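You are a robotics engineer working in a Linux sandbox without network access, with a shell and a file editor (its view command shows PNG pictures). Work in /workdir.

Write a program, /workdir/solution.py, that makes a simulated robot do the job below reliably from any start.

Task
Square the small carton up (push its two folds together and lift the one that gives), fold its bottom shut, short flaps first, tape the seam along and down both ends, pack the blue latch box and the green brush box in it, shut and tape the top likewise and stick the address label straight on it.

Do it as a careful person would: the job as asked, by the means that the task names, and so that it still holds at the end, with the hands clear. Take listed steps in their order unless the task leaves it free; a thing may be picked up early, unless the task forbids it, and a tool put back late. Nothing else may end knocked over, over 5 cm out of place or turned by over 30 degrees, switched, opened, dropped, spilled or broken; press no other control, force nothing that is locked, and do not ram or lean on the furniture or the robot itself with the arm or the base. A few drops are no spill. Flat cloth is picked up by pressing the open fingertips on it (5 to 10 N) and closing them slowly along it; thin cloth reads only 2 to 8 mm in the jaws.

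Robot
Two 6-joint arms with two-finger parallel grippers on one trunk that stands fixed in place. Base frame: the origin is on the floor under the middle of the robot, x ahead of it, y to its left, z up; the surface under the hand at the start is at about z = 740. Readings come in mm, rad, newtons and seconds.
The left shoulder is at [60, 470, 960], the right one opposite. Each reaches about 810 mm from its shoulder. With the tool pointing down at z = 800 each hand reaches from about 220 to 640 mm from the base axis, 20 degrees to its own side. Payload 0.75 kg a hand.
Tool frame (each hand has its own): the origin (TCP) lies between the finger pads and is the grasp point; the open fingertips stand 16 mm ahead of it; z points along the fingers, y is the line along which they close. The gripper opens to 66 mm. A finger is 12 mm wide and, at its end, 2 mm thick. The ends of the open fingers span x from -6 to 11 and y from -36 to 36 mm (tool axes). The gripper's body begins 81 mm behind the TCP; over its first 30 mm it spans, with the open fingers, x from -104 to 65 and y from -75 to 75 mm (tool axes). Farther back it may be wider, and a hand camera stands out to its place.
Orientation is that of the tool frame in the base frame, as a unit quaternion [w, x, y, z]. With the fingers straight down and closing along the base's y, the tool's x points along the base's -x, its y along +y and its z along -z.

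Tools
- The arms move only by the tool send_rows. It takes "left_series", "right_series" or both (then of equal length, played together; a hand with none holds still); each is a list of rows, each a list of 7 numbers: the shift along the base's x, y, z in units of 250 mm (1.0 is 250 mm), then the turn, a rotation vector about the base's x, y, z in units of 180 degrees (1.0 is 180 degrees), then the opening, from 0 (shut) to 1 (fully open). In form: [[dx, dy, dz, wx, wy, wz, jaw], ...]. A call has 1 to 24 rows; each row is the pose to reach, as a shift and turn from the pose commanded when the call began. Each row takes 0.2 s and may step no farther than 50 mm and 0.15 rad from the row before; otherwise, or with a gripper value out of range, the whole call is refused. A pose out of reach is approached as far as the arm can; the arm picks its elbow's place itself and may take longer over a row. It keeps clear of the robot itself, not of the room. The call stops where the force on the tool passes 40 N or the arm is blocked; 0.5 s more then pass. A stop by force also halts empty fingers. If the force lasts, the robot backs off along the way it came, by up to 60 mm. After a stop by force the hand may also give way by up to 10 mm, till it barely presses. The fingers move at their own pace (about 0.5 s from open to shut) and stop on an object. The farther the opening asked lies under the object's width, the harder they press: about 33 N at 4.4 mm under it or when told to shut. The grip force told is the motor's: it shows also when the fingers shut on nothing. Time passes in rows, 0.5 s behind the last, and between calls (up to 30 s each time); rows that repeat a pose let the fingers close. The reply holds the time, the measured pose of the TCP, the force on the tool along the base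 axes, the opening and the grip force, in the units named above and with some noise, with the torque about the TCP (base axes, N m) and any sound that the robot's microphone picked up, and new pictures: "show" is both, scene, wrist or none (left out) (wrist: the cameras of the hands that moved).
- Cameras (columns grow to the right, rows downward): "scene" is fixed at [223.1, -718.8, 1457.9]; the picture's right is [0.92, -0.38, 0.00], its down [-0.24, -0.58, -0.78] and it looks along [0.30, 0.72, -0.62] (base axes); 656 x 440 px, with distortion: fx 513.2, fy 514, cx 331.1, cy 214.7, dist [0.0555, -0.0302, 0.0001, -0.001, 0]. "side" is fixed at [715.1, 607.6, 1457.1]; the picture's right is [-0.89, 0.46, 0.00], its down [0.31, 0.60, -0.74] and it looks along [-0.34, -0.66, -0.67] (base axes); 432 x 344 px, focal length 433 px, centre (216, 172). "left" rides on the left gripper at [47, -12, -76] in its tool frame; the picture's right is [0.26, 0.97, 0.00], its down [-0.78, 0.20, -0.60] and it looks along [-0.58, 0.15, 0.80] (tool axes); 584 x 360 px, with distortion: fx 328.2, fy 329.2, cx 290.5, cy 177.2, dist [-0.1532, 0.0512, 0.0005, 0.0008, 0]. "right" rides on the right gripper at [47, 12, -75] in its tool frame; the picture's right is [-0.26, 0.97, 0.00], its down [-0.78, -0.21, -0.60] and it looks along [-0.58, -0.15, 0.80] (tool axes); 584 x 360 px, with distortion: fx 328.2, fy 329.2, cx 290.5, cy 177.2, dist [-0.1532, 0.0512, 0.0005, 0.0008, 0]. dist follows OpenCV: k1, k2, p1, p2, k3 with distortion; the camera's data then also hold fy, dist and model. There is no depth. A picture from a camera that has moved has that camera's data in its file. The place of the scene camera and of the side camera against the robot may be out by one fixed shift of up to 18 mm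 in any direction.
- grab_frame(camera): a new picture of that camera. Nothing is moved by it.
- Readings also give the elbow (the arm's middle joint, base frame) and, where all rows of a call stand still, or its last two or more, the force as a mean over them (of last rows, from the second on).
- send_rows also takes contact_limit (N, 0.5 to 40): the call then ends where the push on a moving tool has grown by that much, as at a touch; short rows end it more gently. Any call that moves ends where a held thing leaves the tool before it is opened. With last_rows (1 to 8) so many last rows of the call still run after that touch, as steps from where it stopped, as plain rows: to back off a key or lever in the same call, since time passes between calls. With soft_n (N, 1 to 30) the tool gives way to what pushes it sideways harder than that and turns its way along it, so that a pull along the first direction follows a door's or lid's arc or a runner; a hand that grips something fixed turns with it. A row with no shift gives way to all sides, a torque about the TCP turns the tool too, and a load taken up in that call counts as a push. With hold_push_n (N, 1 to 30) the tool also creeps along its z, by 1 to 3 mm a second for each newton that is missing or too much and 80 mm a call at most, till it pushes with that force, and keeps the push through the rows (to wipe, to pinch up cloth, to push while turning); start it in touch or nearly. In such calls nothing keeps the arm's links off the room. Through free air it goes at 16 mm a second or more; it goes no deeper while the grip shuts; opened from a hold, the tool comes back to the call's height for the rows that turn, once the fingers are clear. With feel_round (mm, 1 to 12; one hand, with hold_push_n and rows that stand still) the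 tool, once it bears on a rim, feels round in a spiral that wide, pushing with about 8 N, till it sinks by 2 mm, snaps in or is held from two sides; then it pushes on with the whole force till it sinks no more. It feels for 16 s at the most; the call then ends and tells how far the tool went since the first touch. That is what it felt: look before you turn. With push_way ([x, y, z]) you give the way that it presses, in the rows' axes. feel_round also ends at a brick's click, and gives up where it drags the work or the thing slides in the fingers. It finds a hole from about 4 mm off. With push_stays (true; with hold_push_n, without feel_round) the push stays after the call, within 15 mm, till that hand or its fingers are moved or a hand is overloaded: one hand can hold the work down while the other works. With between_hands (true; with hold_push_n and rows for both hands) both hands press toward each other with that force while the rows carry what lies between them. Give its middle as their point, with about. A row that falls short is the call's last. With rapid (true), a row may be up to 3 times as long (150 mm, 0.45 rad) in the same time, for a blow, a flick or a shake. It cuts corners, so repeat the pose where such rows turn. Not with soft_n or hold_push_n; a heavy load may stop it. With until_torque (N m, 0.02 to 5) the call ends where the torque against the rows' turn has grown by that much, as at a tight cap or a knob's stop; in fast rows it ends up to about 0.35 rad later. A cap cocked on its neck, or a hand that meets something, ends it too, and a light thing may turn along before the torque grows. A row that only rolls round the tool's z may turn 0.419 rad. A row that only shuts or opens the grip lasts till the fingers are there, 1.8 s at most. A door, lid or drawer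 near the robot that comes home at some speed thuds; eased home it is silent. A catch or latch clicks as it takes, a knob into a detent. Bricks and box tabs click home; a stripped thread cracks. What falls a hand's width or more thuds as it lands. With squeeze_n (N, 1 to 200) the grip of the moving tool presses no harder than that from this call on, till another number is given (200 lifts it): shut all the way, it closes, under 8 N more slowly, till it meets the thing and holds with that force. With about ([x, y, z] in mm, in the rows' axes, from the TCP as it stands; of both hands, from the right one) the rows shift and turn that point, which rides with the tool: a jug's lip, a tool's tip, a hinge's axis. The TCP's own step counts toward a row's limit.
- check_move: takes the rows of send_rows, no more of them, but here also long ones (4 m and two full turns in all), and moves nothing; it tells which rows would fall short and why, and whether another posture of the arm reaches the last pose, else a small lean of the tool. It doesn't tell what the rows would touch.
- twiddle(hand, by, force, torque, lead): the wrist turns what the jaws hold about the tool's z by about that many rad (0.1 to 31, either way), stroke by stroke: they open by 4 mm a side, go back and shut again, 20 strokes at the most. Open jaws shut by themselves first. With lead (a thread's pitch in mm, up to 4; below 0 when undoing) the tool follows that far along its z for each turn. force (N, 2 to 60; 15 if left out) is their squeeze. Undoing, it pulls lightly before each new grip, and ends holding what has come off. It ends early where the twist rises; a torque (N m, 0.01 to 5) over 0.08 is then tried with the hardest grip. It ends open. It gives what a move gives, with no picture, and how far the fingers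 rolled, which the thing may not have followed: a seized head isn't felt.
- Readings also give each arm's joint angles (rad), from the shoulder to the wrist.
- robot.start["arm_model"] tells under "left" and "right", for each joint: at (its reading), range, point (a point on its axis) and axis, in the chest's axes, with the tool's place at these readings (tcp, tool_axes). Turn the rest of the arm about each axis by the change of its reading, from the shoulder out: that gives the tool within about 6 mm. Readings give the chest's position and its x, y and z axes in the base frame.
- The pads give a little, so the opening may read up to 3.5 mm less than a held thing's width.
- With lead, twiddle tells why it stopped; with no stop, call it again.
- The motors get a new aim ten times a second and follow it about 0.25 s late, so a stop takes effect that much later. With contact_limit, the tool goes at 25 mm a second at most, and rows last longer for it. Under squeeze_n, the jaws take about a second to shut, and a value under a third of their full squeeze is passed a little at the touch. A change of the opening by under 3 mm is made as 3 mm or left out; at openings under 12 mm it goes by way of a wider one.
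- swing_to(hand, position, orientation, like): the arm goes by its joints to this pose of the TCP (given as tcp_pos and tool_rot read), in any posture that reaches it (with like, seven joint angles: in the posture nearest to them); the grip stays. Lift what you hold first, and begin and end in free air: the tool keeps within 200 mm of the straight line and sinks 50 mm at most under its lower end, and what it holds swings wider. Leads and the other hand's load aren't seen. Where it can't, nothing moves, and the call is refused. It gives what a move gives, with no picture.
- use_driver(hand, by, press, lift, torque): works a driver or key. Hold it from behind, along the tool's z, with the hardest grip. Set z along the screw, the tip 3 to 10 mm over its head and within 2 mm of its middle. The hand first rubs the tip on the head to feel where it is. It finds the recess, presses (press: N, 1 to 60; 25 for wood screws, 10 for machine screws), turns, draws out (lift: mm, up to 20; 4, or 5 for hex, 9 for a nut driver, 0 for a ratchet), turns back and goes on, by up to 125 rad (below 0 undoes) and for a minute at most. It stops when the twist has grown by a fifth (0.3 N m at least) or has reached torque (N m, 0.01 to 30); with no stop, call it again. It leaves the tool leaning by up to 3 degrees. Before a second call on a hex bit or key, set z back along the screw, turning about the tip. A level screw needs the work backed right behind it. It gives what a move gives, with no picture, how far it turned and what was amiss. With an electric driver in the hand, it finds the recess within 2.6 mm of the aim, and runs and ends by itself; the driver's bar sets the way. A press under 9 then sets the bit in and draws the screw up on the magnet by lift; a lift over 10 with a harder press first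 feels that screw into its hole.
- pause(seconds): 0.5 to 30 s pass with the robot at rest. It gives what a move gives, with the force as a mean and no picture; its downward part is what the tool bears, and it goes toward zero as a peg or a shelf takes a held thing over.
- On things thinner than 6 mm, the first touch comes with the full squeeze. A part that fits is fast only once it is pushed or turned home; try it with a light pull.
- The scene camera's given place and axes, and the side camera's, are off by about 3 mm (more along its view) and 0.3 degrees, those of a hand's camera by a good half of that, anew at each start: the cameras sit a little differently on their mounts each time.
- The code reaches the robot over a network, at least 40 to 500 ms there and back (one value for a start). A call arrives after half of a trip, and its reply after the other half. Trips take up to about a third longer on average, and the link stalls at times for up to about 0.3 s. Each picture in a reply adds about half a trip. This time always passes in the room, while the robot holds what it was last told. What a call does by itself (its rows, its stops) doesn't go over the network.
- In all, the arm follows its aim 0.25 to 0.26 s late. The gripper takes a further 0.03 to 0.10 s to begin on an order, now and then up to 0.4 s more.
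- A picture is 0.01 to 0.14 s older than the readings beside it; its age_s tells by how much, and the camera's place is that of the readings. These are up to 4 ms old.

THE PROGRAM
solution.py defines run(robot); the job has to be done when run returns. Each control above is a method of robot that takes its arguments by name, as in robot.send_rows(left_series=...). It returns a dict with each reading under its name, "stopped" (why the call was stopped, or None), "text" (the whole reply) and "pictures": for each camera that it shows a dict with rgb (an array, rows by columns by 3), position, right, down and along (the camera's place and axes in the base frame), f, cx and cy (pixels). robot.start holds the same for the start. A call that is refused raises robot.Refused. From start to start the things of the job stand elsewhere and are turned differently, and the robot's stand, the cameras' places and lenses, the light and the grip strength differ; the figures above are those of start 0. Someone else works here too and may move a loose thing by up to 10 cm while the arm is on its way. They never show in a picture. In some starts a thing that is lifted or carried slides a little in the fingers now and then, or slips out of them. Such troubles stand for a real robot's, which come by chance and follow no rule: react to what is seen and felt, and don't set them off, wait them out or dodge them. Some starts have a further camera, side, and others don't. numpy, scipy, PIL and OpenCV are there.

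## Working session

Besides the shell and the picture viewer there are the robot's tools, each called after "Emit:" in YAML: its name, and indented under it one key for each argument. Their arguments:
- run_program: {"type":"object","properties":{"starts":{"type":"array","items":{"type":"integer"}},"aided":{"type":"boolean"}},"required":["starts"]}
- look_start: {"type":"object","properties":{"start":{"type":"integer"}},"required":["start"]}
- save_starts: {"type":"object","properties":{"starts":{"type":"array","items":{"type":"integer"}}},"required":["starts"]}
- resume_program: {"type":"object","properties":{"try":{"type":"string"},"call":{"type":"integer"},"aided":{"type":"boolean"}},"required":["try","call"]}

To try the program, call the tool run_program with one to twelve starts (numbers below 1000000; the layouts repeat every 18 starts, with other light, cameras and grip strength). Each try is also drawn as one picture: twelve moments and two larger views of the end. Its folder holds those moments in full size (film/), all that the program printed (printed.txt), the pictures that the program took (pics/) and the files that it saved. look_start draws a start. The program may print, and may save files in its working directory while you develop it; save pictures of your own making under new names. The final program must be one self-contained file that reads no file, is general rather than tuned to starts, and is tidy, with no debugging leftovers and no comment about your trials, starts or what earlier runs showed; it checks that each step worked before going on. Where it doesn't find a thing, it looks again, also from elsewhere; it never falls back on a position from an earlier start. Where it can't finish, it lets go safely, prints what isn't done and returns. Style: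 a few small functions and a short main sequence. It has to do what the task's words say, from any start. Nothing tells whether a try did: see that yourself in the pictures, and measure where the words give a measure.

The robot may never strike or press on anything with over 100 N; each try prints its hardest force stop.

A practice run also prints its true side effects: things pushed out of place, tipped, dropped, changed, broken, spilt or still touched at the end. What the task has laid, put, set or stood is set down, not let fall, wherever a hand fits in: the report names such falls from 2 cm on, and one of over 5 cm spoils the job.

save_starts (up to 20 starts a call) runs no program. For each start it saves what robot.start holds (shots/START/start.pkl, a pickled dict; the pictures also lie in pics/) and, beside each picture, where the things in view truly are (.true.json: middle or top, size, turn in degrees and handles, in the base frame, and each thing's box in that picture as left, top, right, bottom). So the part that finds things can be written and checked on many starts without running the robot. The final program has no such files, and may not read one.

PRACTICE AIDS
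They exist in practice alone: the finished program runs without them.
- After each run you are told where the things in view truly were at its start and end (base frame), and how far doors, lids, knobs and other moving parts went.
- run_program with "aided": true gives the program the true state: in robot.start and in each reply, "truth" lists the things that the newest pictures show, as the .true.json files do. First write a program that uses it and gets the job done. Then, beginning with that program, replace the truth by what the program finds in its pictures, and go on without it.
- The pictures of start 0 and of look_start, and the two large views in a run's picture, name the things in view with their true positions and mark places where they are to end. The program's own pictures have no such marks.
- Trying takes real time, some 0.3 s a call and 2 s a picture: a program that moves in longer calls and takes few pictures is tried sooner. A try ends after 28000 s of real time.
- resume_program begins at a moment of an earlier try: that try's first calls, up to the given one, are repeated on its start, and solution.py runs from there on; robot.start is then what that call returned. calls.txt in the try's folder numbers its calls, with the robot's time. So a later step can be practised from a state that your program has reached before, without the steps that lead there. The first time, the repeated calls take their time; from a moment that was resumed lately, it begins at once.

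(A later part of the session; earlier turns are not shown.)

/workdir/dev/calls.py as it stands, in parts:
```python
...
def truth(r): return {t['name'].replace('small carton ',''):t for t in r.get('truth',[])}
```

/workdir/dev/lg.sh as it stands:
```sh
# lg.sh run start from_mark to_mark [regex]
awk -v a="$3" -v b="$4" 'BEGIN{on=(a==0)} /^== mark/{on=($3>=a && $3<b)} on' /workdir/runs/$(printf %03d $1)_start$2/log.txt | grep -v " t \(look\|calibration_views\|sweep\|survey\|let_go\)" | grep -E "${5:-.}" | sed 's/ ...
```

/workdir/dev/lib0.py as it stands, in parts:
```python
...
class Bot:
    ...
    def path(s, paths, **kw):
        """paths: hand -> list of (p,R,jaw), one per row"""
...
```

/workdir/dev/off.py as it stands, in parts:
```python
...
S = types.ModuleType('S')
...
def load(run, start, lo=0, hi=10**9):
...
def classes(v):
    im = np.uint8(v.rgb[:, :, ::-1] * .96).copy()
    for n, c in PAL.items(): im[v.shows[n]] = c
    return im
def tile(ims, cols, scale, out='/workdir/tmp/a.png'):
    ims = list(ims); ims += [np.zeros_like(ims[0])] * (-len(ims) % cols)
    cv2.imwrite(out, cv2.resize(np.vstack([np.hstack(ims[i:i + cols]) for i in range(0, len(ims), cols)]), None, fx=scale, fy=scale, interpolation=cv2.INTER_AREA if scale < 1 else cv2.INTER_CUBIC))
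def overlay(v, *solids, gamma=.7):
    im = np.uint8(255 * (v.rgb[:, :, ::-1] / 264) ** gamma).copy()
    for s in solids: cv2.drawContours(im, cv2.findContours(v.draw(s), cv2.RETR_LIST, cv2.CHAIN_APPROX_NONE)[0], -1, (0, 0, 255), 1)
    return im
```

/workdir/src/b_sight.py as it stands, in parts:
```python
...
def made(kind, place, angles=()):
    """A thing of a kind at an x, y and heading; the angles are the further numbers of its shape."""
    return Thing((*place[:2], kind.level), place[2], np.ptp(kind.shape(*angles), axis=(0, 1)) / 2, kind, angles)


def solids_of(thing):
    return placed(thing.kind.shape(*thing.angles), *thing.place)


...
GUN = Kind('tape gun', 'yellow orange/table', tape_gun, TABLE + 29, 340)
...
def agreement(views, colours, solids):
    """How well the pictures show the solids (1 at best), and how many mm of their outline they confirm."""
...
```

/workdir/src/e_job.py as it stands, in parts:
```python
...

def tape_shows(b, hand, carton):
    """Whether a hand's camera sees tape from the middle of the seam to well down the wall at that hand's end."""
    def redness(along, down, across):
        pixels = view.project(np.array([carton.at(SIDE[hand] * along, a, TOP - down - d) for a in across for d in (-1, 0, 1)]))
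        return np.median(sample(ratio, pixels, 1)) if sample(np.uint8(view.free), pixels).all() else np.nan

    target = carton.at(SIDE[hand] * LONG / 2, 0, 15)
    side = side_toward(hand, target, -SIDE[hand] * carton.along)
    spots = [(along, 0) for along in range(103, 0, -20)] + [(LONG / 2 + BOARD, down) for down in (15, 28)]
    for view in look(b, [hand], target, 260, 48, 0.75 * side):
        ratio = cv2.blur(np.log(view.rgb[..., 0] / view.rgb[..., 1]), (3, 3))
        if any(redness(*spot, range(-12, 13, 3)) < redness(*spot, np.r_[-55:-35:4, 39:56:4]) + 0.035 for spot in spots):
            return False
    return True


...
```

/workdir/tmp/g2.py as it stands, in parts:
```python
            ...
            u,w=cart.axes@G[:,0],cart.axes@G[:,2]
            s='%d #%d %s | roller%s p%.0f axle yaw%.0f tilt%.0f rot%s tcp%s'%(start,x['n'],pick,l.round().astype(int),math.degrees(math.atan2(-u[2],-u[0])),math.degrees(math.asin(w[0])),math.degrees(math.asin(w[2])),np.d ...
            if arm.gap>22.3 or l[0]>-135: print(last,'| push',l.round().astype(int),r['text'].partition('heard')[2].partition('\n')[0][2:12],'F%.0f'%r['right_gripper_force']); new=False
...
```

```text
truly, at the start (base frame, mm): small carton middle [467.0, -35.0, 742.0], turned -80.0 degrees; blue latch box middle [465.0, 303.0, 760.0], turned 170.0 degrees; small carton inside top [423.0, -43.0, 818.0], turned -80.0 degrees; green brush box middle [332.0, 185.0, 756.0], turned 129.0 degrees; address label middle [636.0, 162.0, 815.0], turned -84.0 degrees; small carton left bottom flap middle [377.0, -16.0, 748.0], turned to 0.0 degrees (shut 90.0, open 0.0); small carton front bottom flap middle [379.0, -51.0, 742.0], turned to 0.0 degrees (shut 90.0, open 0.0); small carton back bottom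 flap middle [406.0, -199.0, 751.0], turned to 0.0 degrees (shut 90.0, open 0.0); small carton right bottom flap middle [416.0, -233.0, 744.0], turned to -0.0 degrees (shut 90.0, open 0.0); small carton left wall middle [461.0, -1.0, 748.0], turned to 2.0 degrees (shut 90.0, open 0.0); small carton back wall middle [494.0, -183.0, 751.0], turned to 178.0 degrees (shut 90.0, open 0.0); small carton left top flap middle [544.0, 14.0, 748.0], turned to 0.0 degrees (shut 90.0, open 0.0); label feeder middle [662.0, 165.0, 777.0], turned -84.0 degrees; small carton right wall middle [500.0, -218.0, 744.0], turned to 2.0 degrees (shut 90.0, open 0.0); small carton front top flap middle [554.0, -20.0, 742.0], turned to 0.0 degrees (shut 90.0, open 0.0); small carton back top flap middle [581.0, -167.0, 751.0], turned to 0.0 degrees (shut 90.0, open 0.0)
truly, at the end (base frame, mm): small carton middle [331.0, -155.0, 793.0], turned 135.0 degrees; blue latch box middle [405.0, -74.0, 767.0], turned -136.0 degrees; small carton inside top [385.0, -101.0, 748.0], turned 135.0 degrees; green brush box middle [354.0, -120.0, 763.0], turned -136.0 degrees; address label middle [413.0, -75.0, 845.0], turned -134.0 degrees; small carton front top flap middle [358.0, -128.0, 843.0], turned to 90.2 degrees (shut 90.0, open 0.0); small carton left top flap middle [435.0, -152.0, 836.0], turned to 95.2 degrees (shut 90.0, open 0.0); small carton left wall middle [462.0, -179.0, 792.0], turned to 88.1 degrees (shut 90.0, open 0.0); yellow tape gun middle [504.0, -466.0, 769.0], turned -8.0 degrees; small carton back top flap middle [410.0, -70.0, 843.0], turned to 90.5 degrees (shut 90.0, open 0.0); small carton front bottom flap middle [358.0, -128.0, 742.0], turned to 89.9 degrees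 (shut 90.0, open 0.0); small carton left bottom flap middle [435.0, -152.0, 746.0], turned to 89.7 degrees (shut 90.0, open 0.0); small carton right top flap middle [333.0, -46.0, 836.0], turned to 95.3 degrees (shut 90.0, open 0.0); small carton right wall middle [305.0, -19.0, 792.0], turned to 88.1 degrees (shut 90.0, open 0.0); small carton back wall middle [437.0, -43.0, 792.0], turned to 91.9 degrees (shut 90.0, open 0.0); small carton back bottom flap middle [410.0, -70.0, 742.0], turned to 89.9 degrees (shut 90.0, open 0.0)
truly, parts that move: small carton left bottom flap turns from 90 (shut) to 0 (open) degrees: 0 at the start, 0 to 163.5 on the way, 89.7 at the end; small carton front bottom flap turns from 90 (shut) to 0 (open) degrees: 0 at the start, -65.9 to 90.5 on the way, 89.9 at the end; small carton back bottom flap turns from 90 (shut) to 0 (open) degrees: 0 at the start, -68.5 to 90.4 on the way, 89.9 at the end; small carton right bottom flap turns from 90 (shut) to 0 (open) degrees: -0 at the start, -4.6 to 159 on the way, 89.7 at the end; small carton left wall turns from 90 (shut) to 0 (open) degrees: 2 at the start, 2 to 135 on the way, 88.1 at the end; small carton back wall turns from 90 (shut) to 0 (open) degrees: 178 at the start, 45 to 178 on the way, 91.9 at the end; small carton left top flap turns from 90 (shut) to 0 (open) degrees: 0 at the start, 0 to 163.6 on the way, 95.2 at the end; small carton right wall turns from 90 (shut) to 0 (open) degrees: 2 at the start, 2 to 92.3 on the way, 88.1 at the end

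start 81: the program ran to its end; ended at 1768 s after 714 calls; force stops 0; side effects: none; picture: runs/056_start81/film.png
truly, at the start (base frame, mm): blue latch box middle [340.0, -35.0, 760.0], turned -87.0 degrees; small carton inside top [500.0, -158.0, 818.0], turned -91.0 degrees; green brush box middle [430.0, 59.0, 756.0], turned 145.0 degrees; address label middle [579.0, 115.0, 815.0], turned -65.0 degrees; small carton back bottom flap middle [453.0, -307.0, 751.0], turned to 0.0 degrees (shut 90.0, open 0.0); small carton front bottom flap middle [456.0, -157.0, 742.0], turned to 0.0 degrees (shut 90.0, open 0.0); small carton left bottom flap middle [461.0, -122.0, 748.0], turned to 0.0 degrees (shut 90.0, open 0.0); small carton right bottom flap middle [456.0, -342.0, 744.0], turned to -0.0 degrees (shut 90.0, open 0.0); label feeder middle [603.0, 126.0, 777.0], turned -65.0 degrees; small carton back wall middle [542.0, -308.0, 751.0], turned to 178.0 degrees (shut 90.0, open 0.0); small carton left wall middle [546.0, -123.0, 748.0], turned to 2.0 degrees (shut 90.0, open 0.0); small carton right wall middle [541.0, -344.0, 744.0], turned to 2.0 degrees (shut 90.0, open 0.0); small carton back top flap middle [631.0, -310.0, 751.0], turned to 0.0 degrees (shut 90.0, open 0.0); small carton front top flap middle [634.0, -160.0, 742.0], turned to 0.0 degrees (shut 90.0, open 0.0); small carton left top flap middle [631.0, -125.0, 748.0], turned to 0.0 degrees (shut 90.0, open 0.0); small carton right top flap middle [626.0, -345.0, 744.0], turned to -0.0 degrees (shut 90.0, open 0.0)
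truly, at the end (base frame, mm): small carton middle [321.0, -160.0, 793.0], turned 133.0 degrees; blue latch box middle [397.0, -80.0, 767.0], turned -138.0 degrees; small carton inside top [377.0, -107.0, 748.0], turned 133.0 degrees; green brush box middle [344.0, -126.0, 763.0], turned 43.0 degrees; address label middle [405.0, -83.0, 845.0], turned -136.0 degrees; small carton front top flap middle [349.0, -134.0, 843.0], turned to 90.2 degrees (shut 90.0, open 0.0); small carton left top flap middle [424.0, -160.0, 837.0], turned to 94.0 degrees (shut 90.0, open 0.0); small carton left wall middle [451.0, -187.0, 792.0], turned to 87.5 degrees (shut 90.0, open 0.0); small carton back top flap middle [401.0, -76.0, 843.0], turned to 90.3 degrees (shut 90.0, open 0.0); small carton left bottom flap middle [424.0, -160.0, 746.0], turned to 89.7 degrees (shut 90.0, open 0.0); small carton front bottom flap middle [349.0, -134.0, 742.0], turned to 89.9 degrees (shut 90.0, open 0.0); small carton right top flap middle [326.0, -50.0, 838.0], turned to 91.6 degrees (shut 90.0, open 0.0); yellow tape gun middle [531.0, -555.0, 769.0], turned -7.0 degrees; small carton back wall middle [429.0, -50.0, 792.0], turned to 92.5 degrees (shut 90.0, open 0.0); small carton right wall middle [299.0, -23.0, 792.0], turned to 87.5 degrees (shut 90.0, open 0.0); small carton back bottom flap middle [401.0, -76.0, 742.0], turned to 89.9 degrees (shut 90.0, open 0.0)
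truly, parts that move: small carton back bottom flap turns from 90 (shut) to 0 (open) degrees: 0 at the start, -68.4 to 90.4 on the way, 89.9 at the end; small carton front bottom flap turns from 90 (shut) to 0 (open) degrees: 0 at the start, -66.5 to 90.5 on the way, 89.9 at the end; small carton left bottom flap turns from 90 (shut) to 0 (open) degrees: 0 at the start, 0 to 162.9 on the way, 89.7 at the end; small carton right bottom flap turns from 90 (shut) to 0 (open) degrees: -0 at the start, -5 to 159 on the way, 89.7 at the end; small carton back wall turns from 90 (shut) to 0 (open) degrees: 178 at the start, 45 to 178 on the way, 92.5 at the end; small carton left wall turns from 90 (shut) to 0 (open) degrees: 2 at the start, 2 to 135 on the way, 87.5 at the end; small carton right wall turns from 90 (shut) to 0 (open) degrees: 2 at the start, 2 to 135 on the way, 87.5 at the end; small carton back top flap turns from 90 (shut) to 0 (open) degrees: 0 at the start, -66.2 to 90.4 on the way, 90.3 at the end
solution.py:1816: UserWarning: Optimal rotation is not uniquely or poorly defined for the given sets of vectors.
  R = Rotation.align_vectors(P - P.mean(0), A - A.mean(0))[0].as_matrix()
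```

```bash
cd /workdir; grep -H FAILED runs/056_start*/log.txt | cut -c6-220; tail -qn1 runs/056_start*/printed.txt | cut -c1-200; echo; W=170 bash dev/lg.sh 56 72 13 14 | grep -v "let_go\|put_back\|take_gun\|approach" | head -120
```

```text
056_start72/log.txt:FAILED find the things : the tape gun is not to be seen as it should be
056_start72/log.txt:FAILED tape the top : the tape gun does not stay where it is seen
056_start72/log.txt:FAILED tape the top : the tape gun does not stay where it is seen
056_start72/log.txt:FAILED tape the top : the tape gun does not stay where it is seen
056_start77/log.txt:FAILED tape the top : the tape gun has slipped out of the right hand
056_start77/log.txt:FAILED put the tape gun back : the tape gun is not to be seen as it should be
056_start77/log.txt:FAILED put the tape gun back : the tape gun is not to be seen as it should be
056_start77/log.txt:FAILED put the tape gun back : the tape gun is not to be seen as it should be
056_start78/log.txt:FAILED make room : the blue box is not in the fingers
056_start78/log.txt:FAILED pack the blue box : the blue box has slipped out of the left hand
056_start78/log.txt:FAILED tape the top : the tape does not run along the seam and down both ends
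056_start78/log.txt:FAILED tape the top : the tape is not cut
056_start80/log.txt:FAILED tape the bottom : the tape does not run along the seam and down both ends
056_start80/log.txt:FAILED tape the top : the tape does not run along the seam and down both ends
056_start80/log.txt:FAILED tape the top : the tape does not run along the seam and down both ends
056_start81/log.txt:FAILED make room : the blue box has slipped out of the left hand
056_start81/log.txt:FAILED tape the bottom : the tape does not stick
  R = Rotation.align_vectors(P - P.mean(0), A - A.mean(0))[0].as_matrix()
  R = Rotation.align_vectors(P - P.mean(0), A - A.mean(0))[0].as_matrix()
  R = Rotation.align_vectors(P - P.mean(0), A - A.mean(0))[0].as_matrix()

== mark 13 call 522 tape the top
#523 1388s t tape:1646 L(310 369 999) e(0 -1 -1) F(1 0 0) g66 w88 b[90 90 90 90] c(375 -112 792) h134 z+1
   SEE tape gun guess (565 -428 35) -> [ 566.6 -430.7   34.6]  False 0.83 49 (true [428.0 -469.0 769.0] 33.0 0)
   SEE tape gun guess (565 -428 35) -> [ 566.6 -430.7   34.6]  False 0.83 49 (true [428.0 -469.0 769.0] 33.0 0)
   SEE tape gun guess (455 -558 -55) -> [ 454.9 -558.2  -55.3]  False 0.72 0 (true [428.0 -469.0 769.0] 33.0 0)
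   SEE tape gun guess (565 -428 35) -> [ 567.6 -432.2   34.3]  True 0.77 147 (true [428.0 -469.0 769.0] 33.0 0)
   SEE tape gun guess (568 -432 34) -> [ 566.8 -431.    34.4]  False 0.84 49 (true [428.0 -469.0 769.0] 33.0 0)
   SEE tape gun guess (568 -432 34) -> [ 566.8 -431.    34.4]  False 0.84 49 (true [428.0 -469.0 769.0] 33.0 0)
   SEE tape gun guess (498 -552 -41) -> [ 497.6 -552.2  -40.7]  False 0.94 0 (true [428.0 -469.0 769.0] 33.0 0)
   SEE tape gun guess (568 -432 34) -> [ 569.3 -434.7   33.6]  True 0.79 224 (true [428.0 -469.0 769.0] 33.0 0)
   SEE tape gun guess (569 -435 34) -> [ 567.6 -431.5   34.3]  False 0.85 21 (true [428.0 -469.0 769.0] 33.0 0)
   SEE tape gun guess (569 -435 34) -> [ 567.6 -431.5   34.3]  False 0.85 21 (true [428.0 -469.0 769.0] 33.0 0)
   SEE tape gun guess (489 -545 -41) -> [ 489.3 -544.7  -41.4]  False 0.91 0 (true [428.0 -469.0 769.0] 33.0 0)
   SEE tape gun guess (569 -435 34) -> [ 570.2 -436.1   33.1]  True 0.82 154 (true [428.0 -469.0 769.0] 33.0 0)
   SEE tape gun guess (570 -436 33) -> [ 567.7 -432.3   34.1]  False 0.85 56 (true [428.0 -469.0 769.0] 33.0 0)
   SEE tape gun guess (570 -436 33) -> [ 567.7 -432.3   34.1]  False 0.85 56 (true [428.0 -469.0 769.0] 33.0 0)
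   SEE tape gun guess (450 -556 -57) -> [ 450.2 -556.1  -56.9]  False 0.73 0 (true [428.0 -469.0 769.0] 33.0 0)
   SEE tape gun guess (570 -436 33) -> [ 570.  -435.8   33.2]  True 0.80 154 (true [428.0 -469.0 769.0] 33.0 0)
FAILED tape the top : the tape gun does not stay where it is seen
   SEE carton guess (374 -109 134) -> [ 374.5 -109.6  134.1] [93.5 47.3 92.  47.2 95.2] True 0.91 1715 w88 b[90 90 90 90] c(375 -112 792) h134 z+1
#564 1480s t tape:1646 L(308 369 999) e(-2 -1 -1) F(1 0 2) g66 w88 b[90 90 90 90] c(375 -112 792) h134 z+1
   SEE tape gun guess (570 -436 33) -> [ 568.  -432.8   34. ]  False 0.85 49 (true [428.0 -469.0 769.0] 33.0 0)
   SEE tape gun guess (570 -436 33) -> [ 568.  -432.8   34. ]  False 0.85 49 (true [428.0 -469.0 769.0] 33.0 0)
   SEE tape gun guess (490 -546 -42) -> [ 490.  -545.8  -41.8]  False 0.94 0 (true [428.0 -469.0 769.0] 33.0 0)
   SEE tape gun guess (570 -436 33) -> [ 569.6 -435.2   33.4]  True 0.82 161 (true [428.0 -469.0 769.0] 33.0 0)
   SEE tape gun guess (570 -435 33) -> [ 567.4 -431.8   34.4]  False 0.85 42 (true [428.0 -469.0 769.0] 33.0 0)
   SEE tape gun guess (570 -435 33) -> [ 567.4 -431.8   34.4]  False 0.85 42 (true [428.0 -469.0 769.0] 33.0 0)
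   SEE tape gun guess (490 -545 -42) -> [ 489.6 -545.2  -41.6]  False 0.92 0 (true [428.0 -469.0 769.0] 33.0 0)
   SEE tape gun guess (570 -435 33) -> [ 570.1 -435.9   33.2]  True 0.80 161 (true [428.0 -469.0 769.0] 33.0 0)
   SEE tape gun guess (570 -436 33) -> [ 568.  -432.7   33.9]  False 0.85 63 (true [428.0 -469.0 769.0] 33.0 0)
   SEE tape gun guess (570 -436 33) -> [ 568.  -432.7   33.9]  False 0.85 63 (true [428.0 -469.0 769.0] 33.0 0)
   SEE tape gun guess (490 -546 -42) -> [ 490.1 -545.9  -41.8]  False 0.94 0 (true [428.0 -469.0 769.0] 33.0 0)
   SEE tape gun guess (570 -436 33) -> [ 569.3 -434.7   33.5]  True 0.79 189 (true [428.0 -469.0 769.0] 33.0 0)
   SEE tape gun guess (569 -435 34) -> [ 566.9 -431.1   34.4]  False 0.85 42 (true [428.0 -469.0 769.0] 33.0 0)
   SEE tape gun guess (569 -435 34) -> [ 566.9 -431.1   34.4]  False 0.85 42 (true [428.0 -469.0 769.0] 33.0 0)
   SEE tape gun guess (489 -545 -41) -> [ 489.3 -544.7  -41.5]  False 0.91 0 (true [428.0 -469.0 769.0] 33.0 0)
   SEE tape gun guess (569 -435 34) -> [ 569.5 -435.    33.4]  True 0.80 161 (true [428.0 -469.0 769.0] 33.0 0)
FAILED tape the top : the tape gun does not stay where it is seen
   SEE carton guess (374 -110 134) -> [ 374.3 -109.   134.2] [93.7 47.6 92.  50.  96.8] True 0.91 1757 w88 b[90 90 90 90] c(375 -112 792) h134 z+1
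#606 1574s t tape:1646 L(310 370 997) e(0 0 -3) F(2 -2 1) g66 w88 b[90 90 90 90] c(375 -112 792) h134 z+1
   SEE tape gun guess (569 -435 33) -> [ 567.7 -432.4   34.1]  False 0.84 35 (true [428.0 -469.0 769.0] 33.0 0)
   SEE tape gun guess (569 -435 33) -> [ 567.7 -432.4   34.1]  False 0.84 35 (true [428.0 -469.0 769.0] 33.0 0)
   SEE tape gun guess (489 -545 -42) -> [ 489.5 -545.   -41.6]  False 0.91 0 (true [428.0 -469.0 769.0] 33.0 0)
   SEE tape gun guess (569 -435 33) -> [ 570.5 -436.5   32.9]  True 0.80 175 (true [428.0 -469.0 769.0] 33.0 0)
   SEE tape gun guess (570 -437 33) -> [ 568.3 -433.3   33.8]  False 0.85 56 (true [428.0 -469.0 769.0] 33.0 0)
   SEE tape gun guess (570 -437 33) -> [ 568.3 -433.3   33.8]  False 0.85 56 (true [428.0 -469.0 769.0] 33.0 0)
   SEE tape gun guess (480 -557 -42) -> [ 480.5 -556.5  -42.1]  False 0.79 0 (true [428.0 -469.0 769.0] 33.0 0)
   SEE tape gun guess (570 -437 33) -> [ 570.8 -437.    32.8]  True 0.82 154 (true [428.0 -469.0 769.0] 33.0 0)
   SEE tape gun guess (571 -437 33) -> [ 567.6 -432.2   34.2]  False 0.84 42 (true [428.0 -469.0 769.0] 33.0 0)
   SEE tape gun guess (571 -437 33) -> [ 567.6 -432.2   34.2]  False 0.84 42 (true [428.0 -469.0 769.0] 33.0 0)
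   SEE tape gun guess (451 -557 -57) -> [ 450.8 -557.   -57.2]  False 0.75 0 (true [428.0 -469.0 769.0] 33.0 0)
   SEE tape gun guess (571 -437 33) -> [ 570.2 -436.    33.1]  True 0.81 203 (true [428.0 -469.0 769.0] 33.0 0)
   SEE tape gun guess (570 -436 33) -> [ 567.8 -432.5   34.1]  False 0.85 91 (true [428.0 -469.0 769.0] 33.0 0)
   SEE tape gun guess (570 -436 33) -> [ 567.8 -432.5   34.1]  False 0.85 91 (true [428.0 -469.0 769.0] 33.0 0)
   SEE tape gun guess (450 -556 -57) -> [ 450.2 -556.   -56.9]  False 0.73 0 (true [428.0 -469.0 769.0] 33.0 0)
   SEE tape gun guess (570 -436 33) -> [ 570.7 -436.8   32.9]  True 0.80 140 (true [428.0 -469.0 769.0] 33.0 0)
FAILED tape the top : the tape gun does not stay where it is seen
```

```bash
cd /workdir; cat > tmp/g12.py <<'E'
import sys; sys.path.insert(0,'/workdir/dev')
from off import *
arms,views,_=load(56,72,0,535)
vs=[v for v in views if v.arm.hand=='right' and v.n>523][:3]+[v for v in views if v.arm.hand=='right' and 'take_gun' in v.who][:1]
g=S.made(S.GUN,(568,-432,34)); ims=[]
for v in vs:
    print(v.n,v.who,S.agreement([v],S.GUN.colours,S.solids_of(g))); ims+=[overlay(v,S.solids_of(g)),classes(v)]
tile(ims,4,0.6)
E
python3 tmp/g12.py
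```

```text
528 ['run', 'tape', 'take_gun', 'approach', 'snap', 'f'] (np.float32(0.84605426), np.int64(56))
531 ['run', 'tape', 'take_gun', 'approach', 'locate', 'look', 'snap', 'f'] (np.float32(0.78435224), np.int64(161))
535 ['run', 'tape', 'take_gun', 'approach', 'snap', 'f'] (np.float32(0.8519773), np.int64(63))
299 ['run', 'tape', 'take_gun', 'approach', 'snap', 'f'] (np.float32(0.8597444), np.int64(21))
```

View /workdir/tmp/a.png

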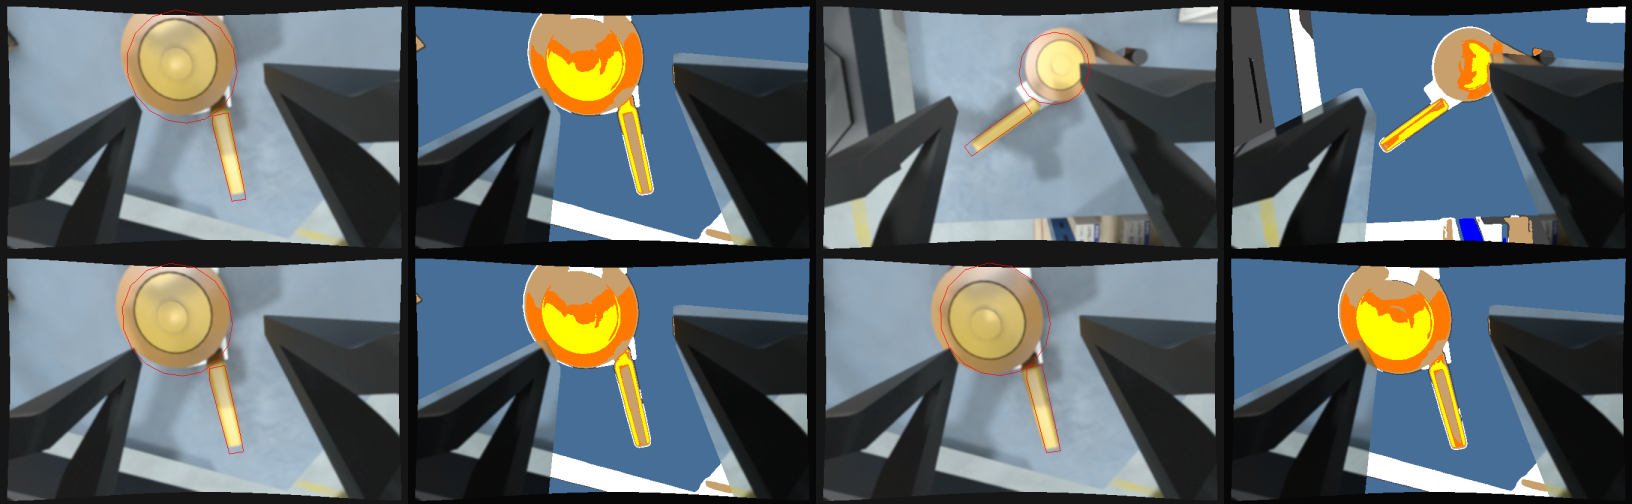

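```bash
cd /workdir; grep -n "SEE tape gun" runs/056_start77/log.txt | cut -c1-150 | head -30; W=170 bash dev/lg.sh 56 77 13 14 | tail -32; cat > tmp/g12.py <<'E'
import sys; sys.path.insert(0,'/workdir/dev')
from off import *
arms,views,_=load(56,77,560,700)
vs=[v for v in views if v.arm.hand=='right' and 'tidy_gun' in v.who][:3]
ims=[]
for v in vs:
    print(v.n,v.truth['yellow tape gun']); ims+=[overlay(v),classes(v)]
tile(ims,2,0.8)
E
python3 tmp/g12.py
```

```text
31:   SEE tape gun guess (648 -532 -13) -> [ 666.7 -506.     4.2]  True 0.97 497 ('true', [529.0, -467.0, 769.0], 5.0, 0)
32:   SEE tape gun guess (660 -496 5) -> [ 667.1 -502.6    5.1]  True 0.97 525 ('true', [529.0, -467.0, 769.0], 5.0, 0)
33:   SEE tape gun guess (672 -448 32) -> [ 676.3 -448.    31.9]  True 0.85 161 ('true', [529.0, -467.0, 769.0], 5.0, 0)
147:   SEE tape gun guess (667 -503 5) -> [ 668.7 -502.6    5.4]  True 0.98 343 ('true', [529.0, -467.0, 769.0], 5.0, 0)
304:   SEE tape gun guess (669 -503 5) -> [ 676.9 -501.4    5.8]  True 0.92 343 ('true', [533.0, -467.0, 769.0], 6.0, 0)
305:   SEE tape gun guess (669 -503 5) -> [ 676.9 -501.4    5.8]  True 0.92 343 ('true', [533.0, -467.0, 769.0], 6.0, 0)
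308:   SEE tape gun guess (677 -501 6) -> [ 672.6 -502.3    5.5]  True 0.97 224 ('true', [533.0, -467.0, 769.0], 6.0, 0)
310:   SEE tape gun guess (673 -502 6) -> [ 674.  -501.7    5.7]  True 0.97 371 ('true', [533.0, -467.0, 769.0], 6.0, 0)
405:   SEE tape gun guess (646 -508 6) -> [ 646.4 -508.3    5.7]  False -0.99 0 ('true', [390.0, -384.0, 767.0], 39.0, 176)
406:   SEE tape gun guess (516 -448 6) -> [ 516.1 -444.5    3.5]  False -0.10 7 ('true', [390.0, -384.0, 767.0], 39.0, 176)
408:   SEE tape gun guess (646 -508 6) -> [ 646.4 -508.3    5.7]  False -0.98 0 ('true', [390.0, -384.0, 767.0], 39.0, 176)
409:   SEE tape gun guess (696 -358 -69) -> [ 696.4 -358.3  -69.3]  False 0.54 0 ('true', [390.0, -384.0, 767.0], 39.0, 176)
411:   SEE tape gun guess (646 -508 6) -> [ 646.4 -508.3    5.7]  False -0.97 0 ('true', [390.0, -384.0, 767.0], 39.0, 176)
412:   SEE tape gun guess (696 -368 -69) -> [ 696.4 -368.3  -69.3]  False -0.19 0 ('true', [390.0, -384.0, 767.0], 39.0, 176)
421:   SEE tape gun guess (646 -508 6) -> [ 646.4 -508.3    5.7]  False -0.99 0 ('true', [390.0, -384.0, 767.0], 39.0, 176)
422:   SEE tape gun guess (516 -448 6) -> [ 516.1 -444.4    3.4]  False -0.10 7 ('true', [390.0, -384.0, 767.0], 39.0, 176)
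424:   SEE tape gun guess (646 -508 6) -> [ 646.4 -508.3    5.7]  False -0.98 0 ('true', [390.0, -384.0, 767.0], 39.0, 176)
425:   SEE tape gun guess (696 -358 -69) -> [ 696.4 -358.3  -69.3]  False 0.53 0 ('true', [390.0, -384.0, 767.0], 39.0, 176)
427:   SEE tape gun guess (646 -508 6) -> [ 646.4 -508.3    5.7]  False -0.97 0 ('true', [390.0, -384.0, 767.0], 39.0, 176)
428:   SEE tape gun guess (696 -368 -69) -> [ 696.4 -368.3  -69.3]  False -0.22 0 ('true', [390.0, -384.0, 767.0], 39.0, 176)
437:   SEE tape gun guess (646 -508 6) -> [ 646.4 -508.3    5.7]  False -0.99 0 ('true', [390.0, -384.0, 767.0], 39.0, 176)
438:   SEE tape gun guess (516 -448 6) -> [ 516.1 -445.7    4.6]  False -0.14 7 ('true', [390.0, -384.0, 767.0], 39.0, 176)
440:   SEE tape gun guess (646 -508 6) -> [ 646.4 -508.3    5.7]  False -0.98 0 ('true', [390.0, -384.0, 767.0], 39.0, 176)
441:   SEE tape gun guess (696 -358 -69) -> [ 696.4 -358.3  -69.3]  False 0.55 0 ('true', [390.0, -384.0, 767.0], 39.0, 176)
443:   SEE tape gun guess (646 -508 6) -> [ 646.4 -508.3    5.7]  False -0.97 0 ('true', [390.0, -384.0, 767.0], 39.0, 176)
444:   SEE tape gun guess (696 -368 -69) -> [ 696.4 -368.3  -69.3]  False -0.19 0 ('true', [390.0, -384.0, 767.0], 39.0, 176)
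#474 1164s m roll:1559 R(484 -193 1033) e(-4 1 0) F(-2 -2 -1) g22 w88 b[90 ? 90 90] c(377 -109 792) h136 z+1
#475 1166s m roll:1559 R(463 -172 1032) e(-4 2 0) F(1 0 1) g22 w88 b[90 ? 90 90] c(377 -109 792) h136 z+1
#476 1168s m tape:1654 L(363 -103 867) e(-1 2 -4) F(0 -1 0) g33 w88 b[90 ? 90 90] c(377 -109 792) h136 z+1
#477 1170s m tape:1655 L(357 -42 897) e(0 0 -4) F(3 -4 0) g33 w88 b[90 ? 90 90] c(377 -109 792) h136 z+1
#479 1178s t tape:1656 L(427 -37 893) e(-1 3 -3) F(-4 3 -2) g0 w88 b[90 ? 90 90] c(377 -109 792) h136 z+1
#480 1180s m hold_down:1566 L(405 -59 855) e(-1 2 -6) F(-2 1 -1) g0 w88 b[90 ? 90 90] c(377 -109 792) h136 z+1
#481 1182s m hold_down:1567 L(405 -59 849) e(-1 3 3) F(-8 9 23) g0 w88 b[90 ? 90 90] c(378 -109 792) h136 z+1
#482 1185s m roll:1559 R(389 -103 1040) e(-3 -2 1) F(-2 -3 -3) g22 w88 b[90 ? 90 90] c(378 -109 792) h136 z+1
#483 1190s m roll:1559 R(263 23 1016) e(-3 2 -1) F(1 3 3) g22 w88 b[90 ? 90 90] c(378 -109 792) h136 z+1
#484 1194s m roll:1559 R(214 68 985) e(-4 0 2) F(-1 3 1) g22 w88 b[90 ? 90 90] c(378 -109 792) h136 z+1
#485 1196s m roll:1559 R(209 74 985) e(-3 0 2) F(0 6 1) g22 w88 b[90 ? 90 90] c(378 -109 792) h136 z+1
#486 1198s m roll:1559 R(203 78 978) e(-5 1 -5) F(-1 6 -3) g22 w88 b[90 ? 90 90] c(378 -109 792) h136 z+1
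#487 1199s m roll:1559 R(202 80 971) e(-5 1 -6) F(0 -1 -4) g22 w88 b[90 ? 90 90] c(378 -109 792) h136 z+1
#488 1201s m roll:1559 R(201 81 967) e(-4 1 -5) F(-1 6 -4) g22 w88 b[90 ? 90 90] c(378 -109 792) h136 z+1
#489 1203s m roll:1559 R(198 76 951) e(-7 2 -3) F(-6 11 -5) g23 w88 b[90 ? 90 90] c(379 -110 792) h136 z+1
#490 1205s m roll:1559 R(197 80 931) e(1 -1 0) F(-3 2 -6) g23 w88 b[90 ? 90 90] c(379 -110 792) h136 z+1
#491 1207s m roll:1559 R(202 75 940) e(-1 -1 -4) F(-1 -3 -7) g23 w88 b[90 ? 90 90] c(379 -110 792) h136 z+1
  #492 heard: snap
#492 1210s m roll:1559 R(225 55 965) e(0 -1 -2) F(-1 1 -4) g23 w88 b[90 ? 90 90] c(379 -110 792) h136 z+1
#493 1213s m roll:1559 R(194 80 972) e(-4 0 5) F(0 -1 -4) g23 w88 b[90 ? 90 90] c(379 -110 792) h136 z+1
#494 1215s m tape:1659 L(407 -61 866) e(1 1 -5) F(6 -7 0) g0 w88 b[90 ? 90 90] c(379 -109 792) h136 z+1
#495 1217s m tape:1660 L(474 54 927) e(-1 1 -4) F(-6 2 -2) g66 w88 b[90 ? ? 90] c(379 -109 792) h136 z+1
#496 1222s t tape:1661 L(308 371 997) e(-2 1 -3) F(1 -2 -1) g66 w88 b[90 ? 90 90] c(379 -109 792) h137 z+1
#497 1224s m put_back:1536 R(194 81 1007) e(-4 1 0) F(0 9 -2) g23 w88 b[90 ? 90 90] c(379 -109 792) h137 z+1
  #500 STOP row 18 (right hand): the held thing left the tool; the commanded pose is now th
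  #500 heard: thud
FAILED tape the top : the tape gun has slipped out of the right hand
#502 1241s g let_go:1760 L(308 371 997) e(-2 1 -3) F(1 -1 1) g66 w88 b[90 ? ? ?] c(378 -110 792) h137 z+1
#503 1243s m let_go:1761 L(302 375 1086) e(-2 2 -3) F(1 0 1) g66 w88 b[90 ? ? ?] c(378 -110 792) h137 z+1
#505 1247s g let_go:1760 R(495 -491 973) e(0 0 -1) F(2 -1 1) g12 w88 b[90 ? ? ?] c(378 -110 792) h137 z+1
#506 1250s m let_go:1761 R(485 -491 1064) e(-1 0 0) F(2 0 1) g12 w88 b[? ? ? ?] c(379 -110 792) h136 z+1
   SEE carton guess (372 -112 136) -> [ 371.9 -109.5  136. ] [ 93.4 118.9  90.   80.2  88.6] True 0.91 1463 w88 b[90 ? 90 90] c(379 -109 792) h136 z+1
569 {'name': 'yellow tape gun', 'centre': [390.0, -384.0, 767.0], 'size': [307.0, 125.0, 58.0], 'yaw': 39.0, 'tilt': 176, 'foot_top_z': [727.0, 808.0], 'handles': [[307.0, -430.0, 761.0]]}
571 {'name': 'yellow tape gun', 'centre': [390.0, -384.0, 767.0], 'size': [307.0, 125.0, 58.0], 'yaw': 39.0, 'tilt': 176, 'foot_top_z': [727.0, 808.0], 'handles': [[307.0, -430.0, 761.0]]}
573 {'name': 'yellow tape gun', 'centre': [390.0, -384.0, 767.0], 'size': [307.0, 125.0, 58.0], 'yaw': 39.0, 'tilt': 176, 'foot_top_z': [727.0, 808.0], 'handles': [[307.0, -430.0, 761.0]]}
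```

View /workdir/tmp/a.png

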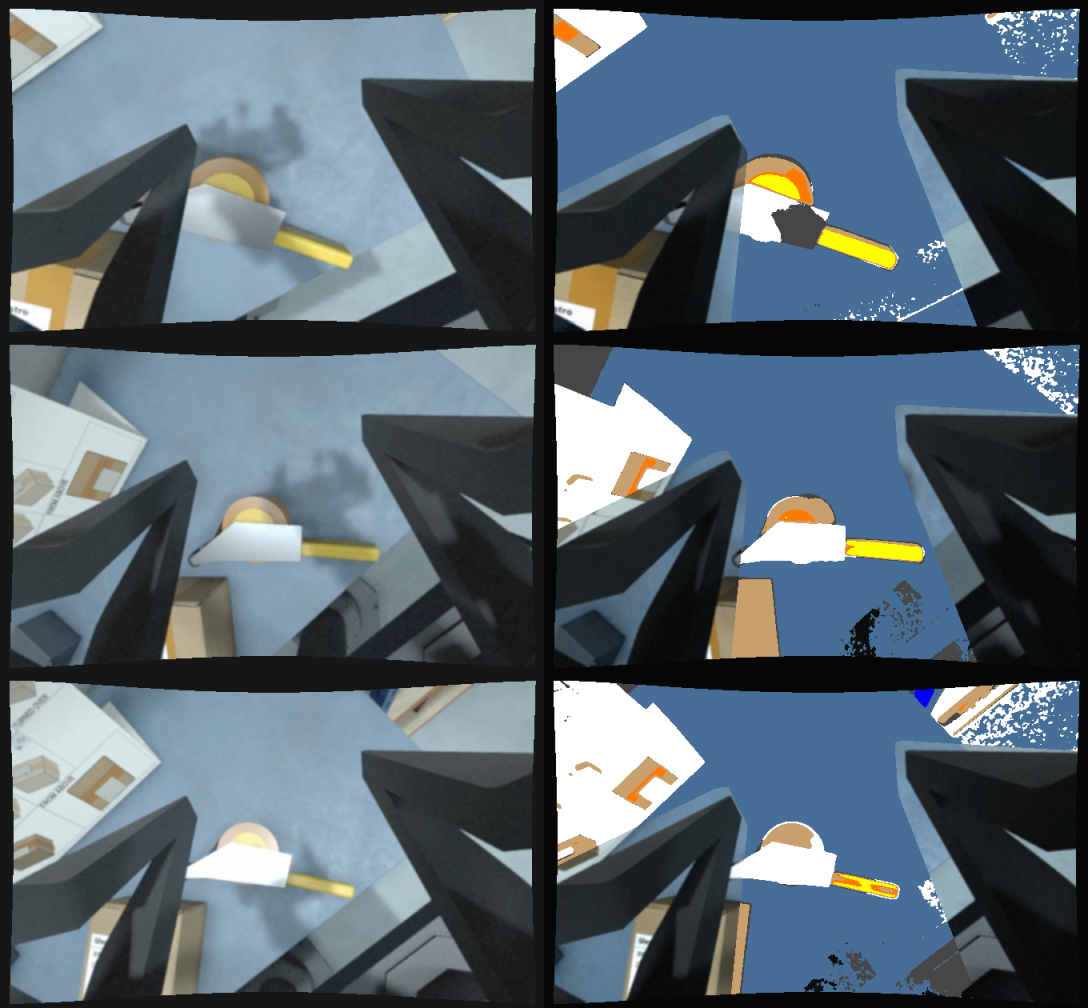

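```bash
cd /workdir; cat > tmp/g13.py <<'E'
import sys; sys.path.insert(0,'/workdir/dev')
from off import *
run=int(sys.argv[1]); ims=[]
for start in map(int,sys.argv[2].split(',')):
    arms,views,_=load(run,start)
    for v in [v for v in views if 'tape_shows' in v.who]:
        im=overlay(v,gamma=.8)[:300,120:560].copy(); cv2.putText(im,'%d #%d %s'%(start,v.n,v.arm.hand),(5,20),0,.7,(0,0,255),2); ims.append(im)
tile(ims,4,float(sys.argv[3]))
E
python3 tmp/g13.py 56 78,80 0.9; grep -n "FAILED\|GAUGE\|heard\|== mark \(6\|7\|13\|14\) " runs/056_start{78,80}/log.txt | cut -c10-120 | grep -v "heard: rip"
```

```text
start78/log.txt:60:FAILED make room : the blue box is not in the fingers
start78/log.txt:189:== mark 6 call 260 tape the bottom
start78/log.txt:201:   GAUGE tcp [-195.    31.    -7.1] rot [-0.  -2.5 -0. ]
start78/log.txt:241:  #332 heard: snap
start78/log.txt:257:== mark 7 call 353 put the tape gun back
start78/log.txt:299:FAILED pack the blue box : the blue box has slipped out of the left hand
start78/log.txt:375:== mark 13 call 516 tape the top
start78/log.txt:393:   GAUGE tcp [-193.9   31.   -10.1] rot [-0.  -1.8 -0. ]
start78/log.txt:401:  #555 heard: snap, rip
start78/log.txt:424:  #577 heard: snap
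start78/log.txt:440:FAILED tape the top : the tape does not run along the seam and down both ends
start78/log.txt:462:   GAUGE tcp [-198.6   31.    -9.4] rot [-0.  -2.3 -0. ]
start78/log.txt:468:  #641 heard: snap, rip, rip
start78/log.txt:489:  #663 heard: snap
start78/log.txt:506:FAILED tape the top : the tape is not cut
start78/log.txt:521:== mark 14 call 703 stick the label on
start80/log.txt:145:== mark 6 call 201 tape the bottom
start80/log.txt:157:   GAUGE tcp [-200.7   31.   -15.7] rot [-0.  0. -0.]
start80/log.txt:183:  #253 heard: snap
start80/log.txt:198:FAILED tape the bottom : the tape does not run along the seam and down both ends
start80/log.txt:209:== mark 7 call 288 put the tape gun back
start80/log.txt:309:== mark 13 call 432 tape the top
start80/log.txt:321:   GAUGE tcp [-201.2   31.   -16.1] rot [-0.  -0.5 -0. ]
start80/log.txt:331:  #466 heard: snap, rip
start80/log.txt:350:  #486 heard: snap, rip
start80/log.txt:355:  #489 heard: snap
start80/log.txt:370:FAILED tape the top : the tape does not run along the seam and down both ends
start80/log.txt:400:   GAUGE tcp [-198.9   31.   -16.5] rot [-0.  -0.2 -0. ]
start80/log.txt:406:  #557 heard: snap, rip, rip
start80/log.txt:428:  #579 heard: snap
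start80/log.txt:442:FAILED tape the top : the tape does not run along the seam and down both ends
start80/log.txt:462:   GAUGE tcp [-199.7   31.   -17.4] rot [-0.  -0.8 -0. ]
start80/log.txt:469:  #637 heard: snap, rip
start80/log.txt:491:  #659 heard: snap, rip, snap, rip
start80/log.txt:493:  #660 heard: snap
start80/log.txt:509:== mark 14 call 681 stick the label on
```

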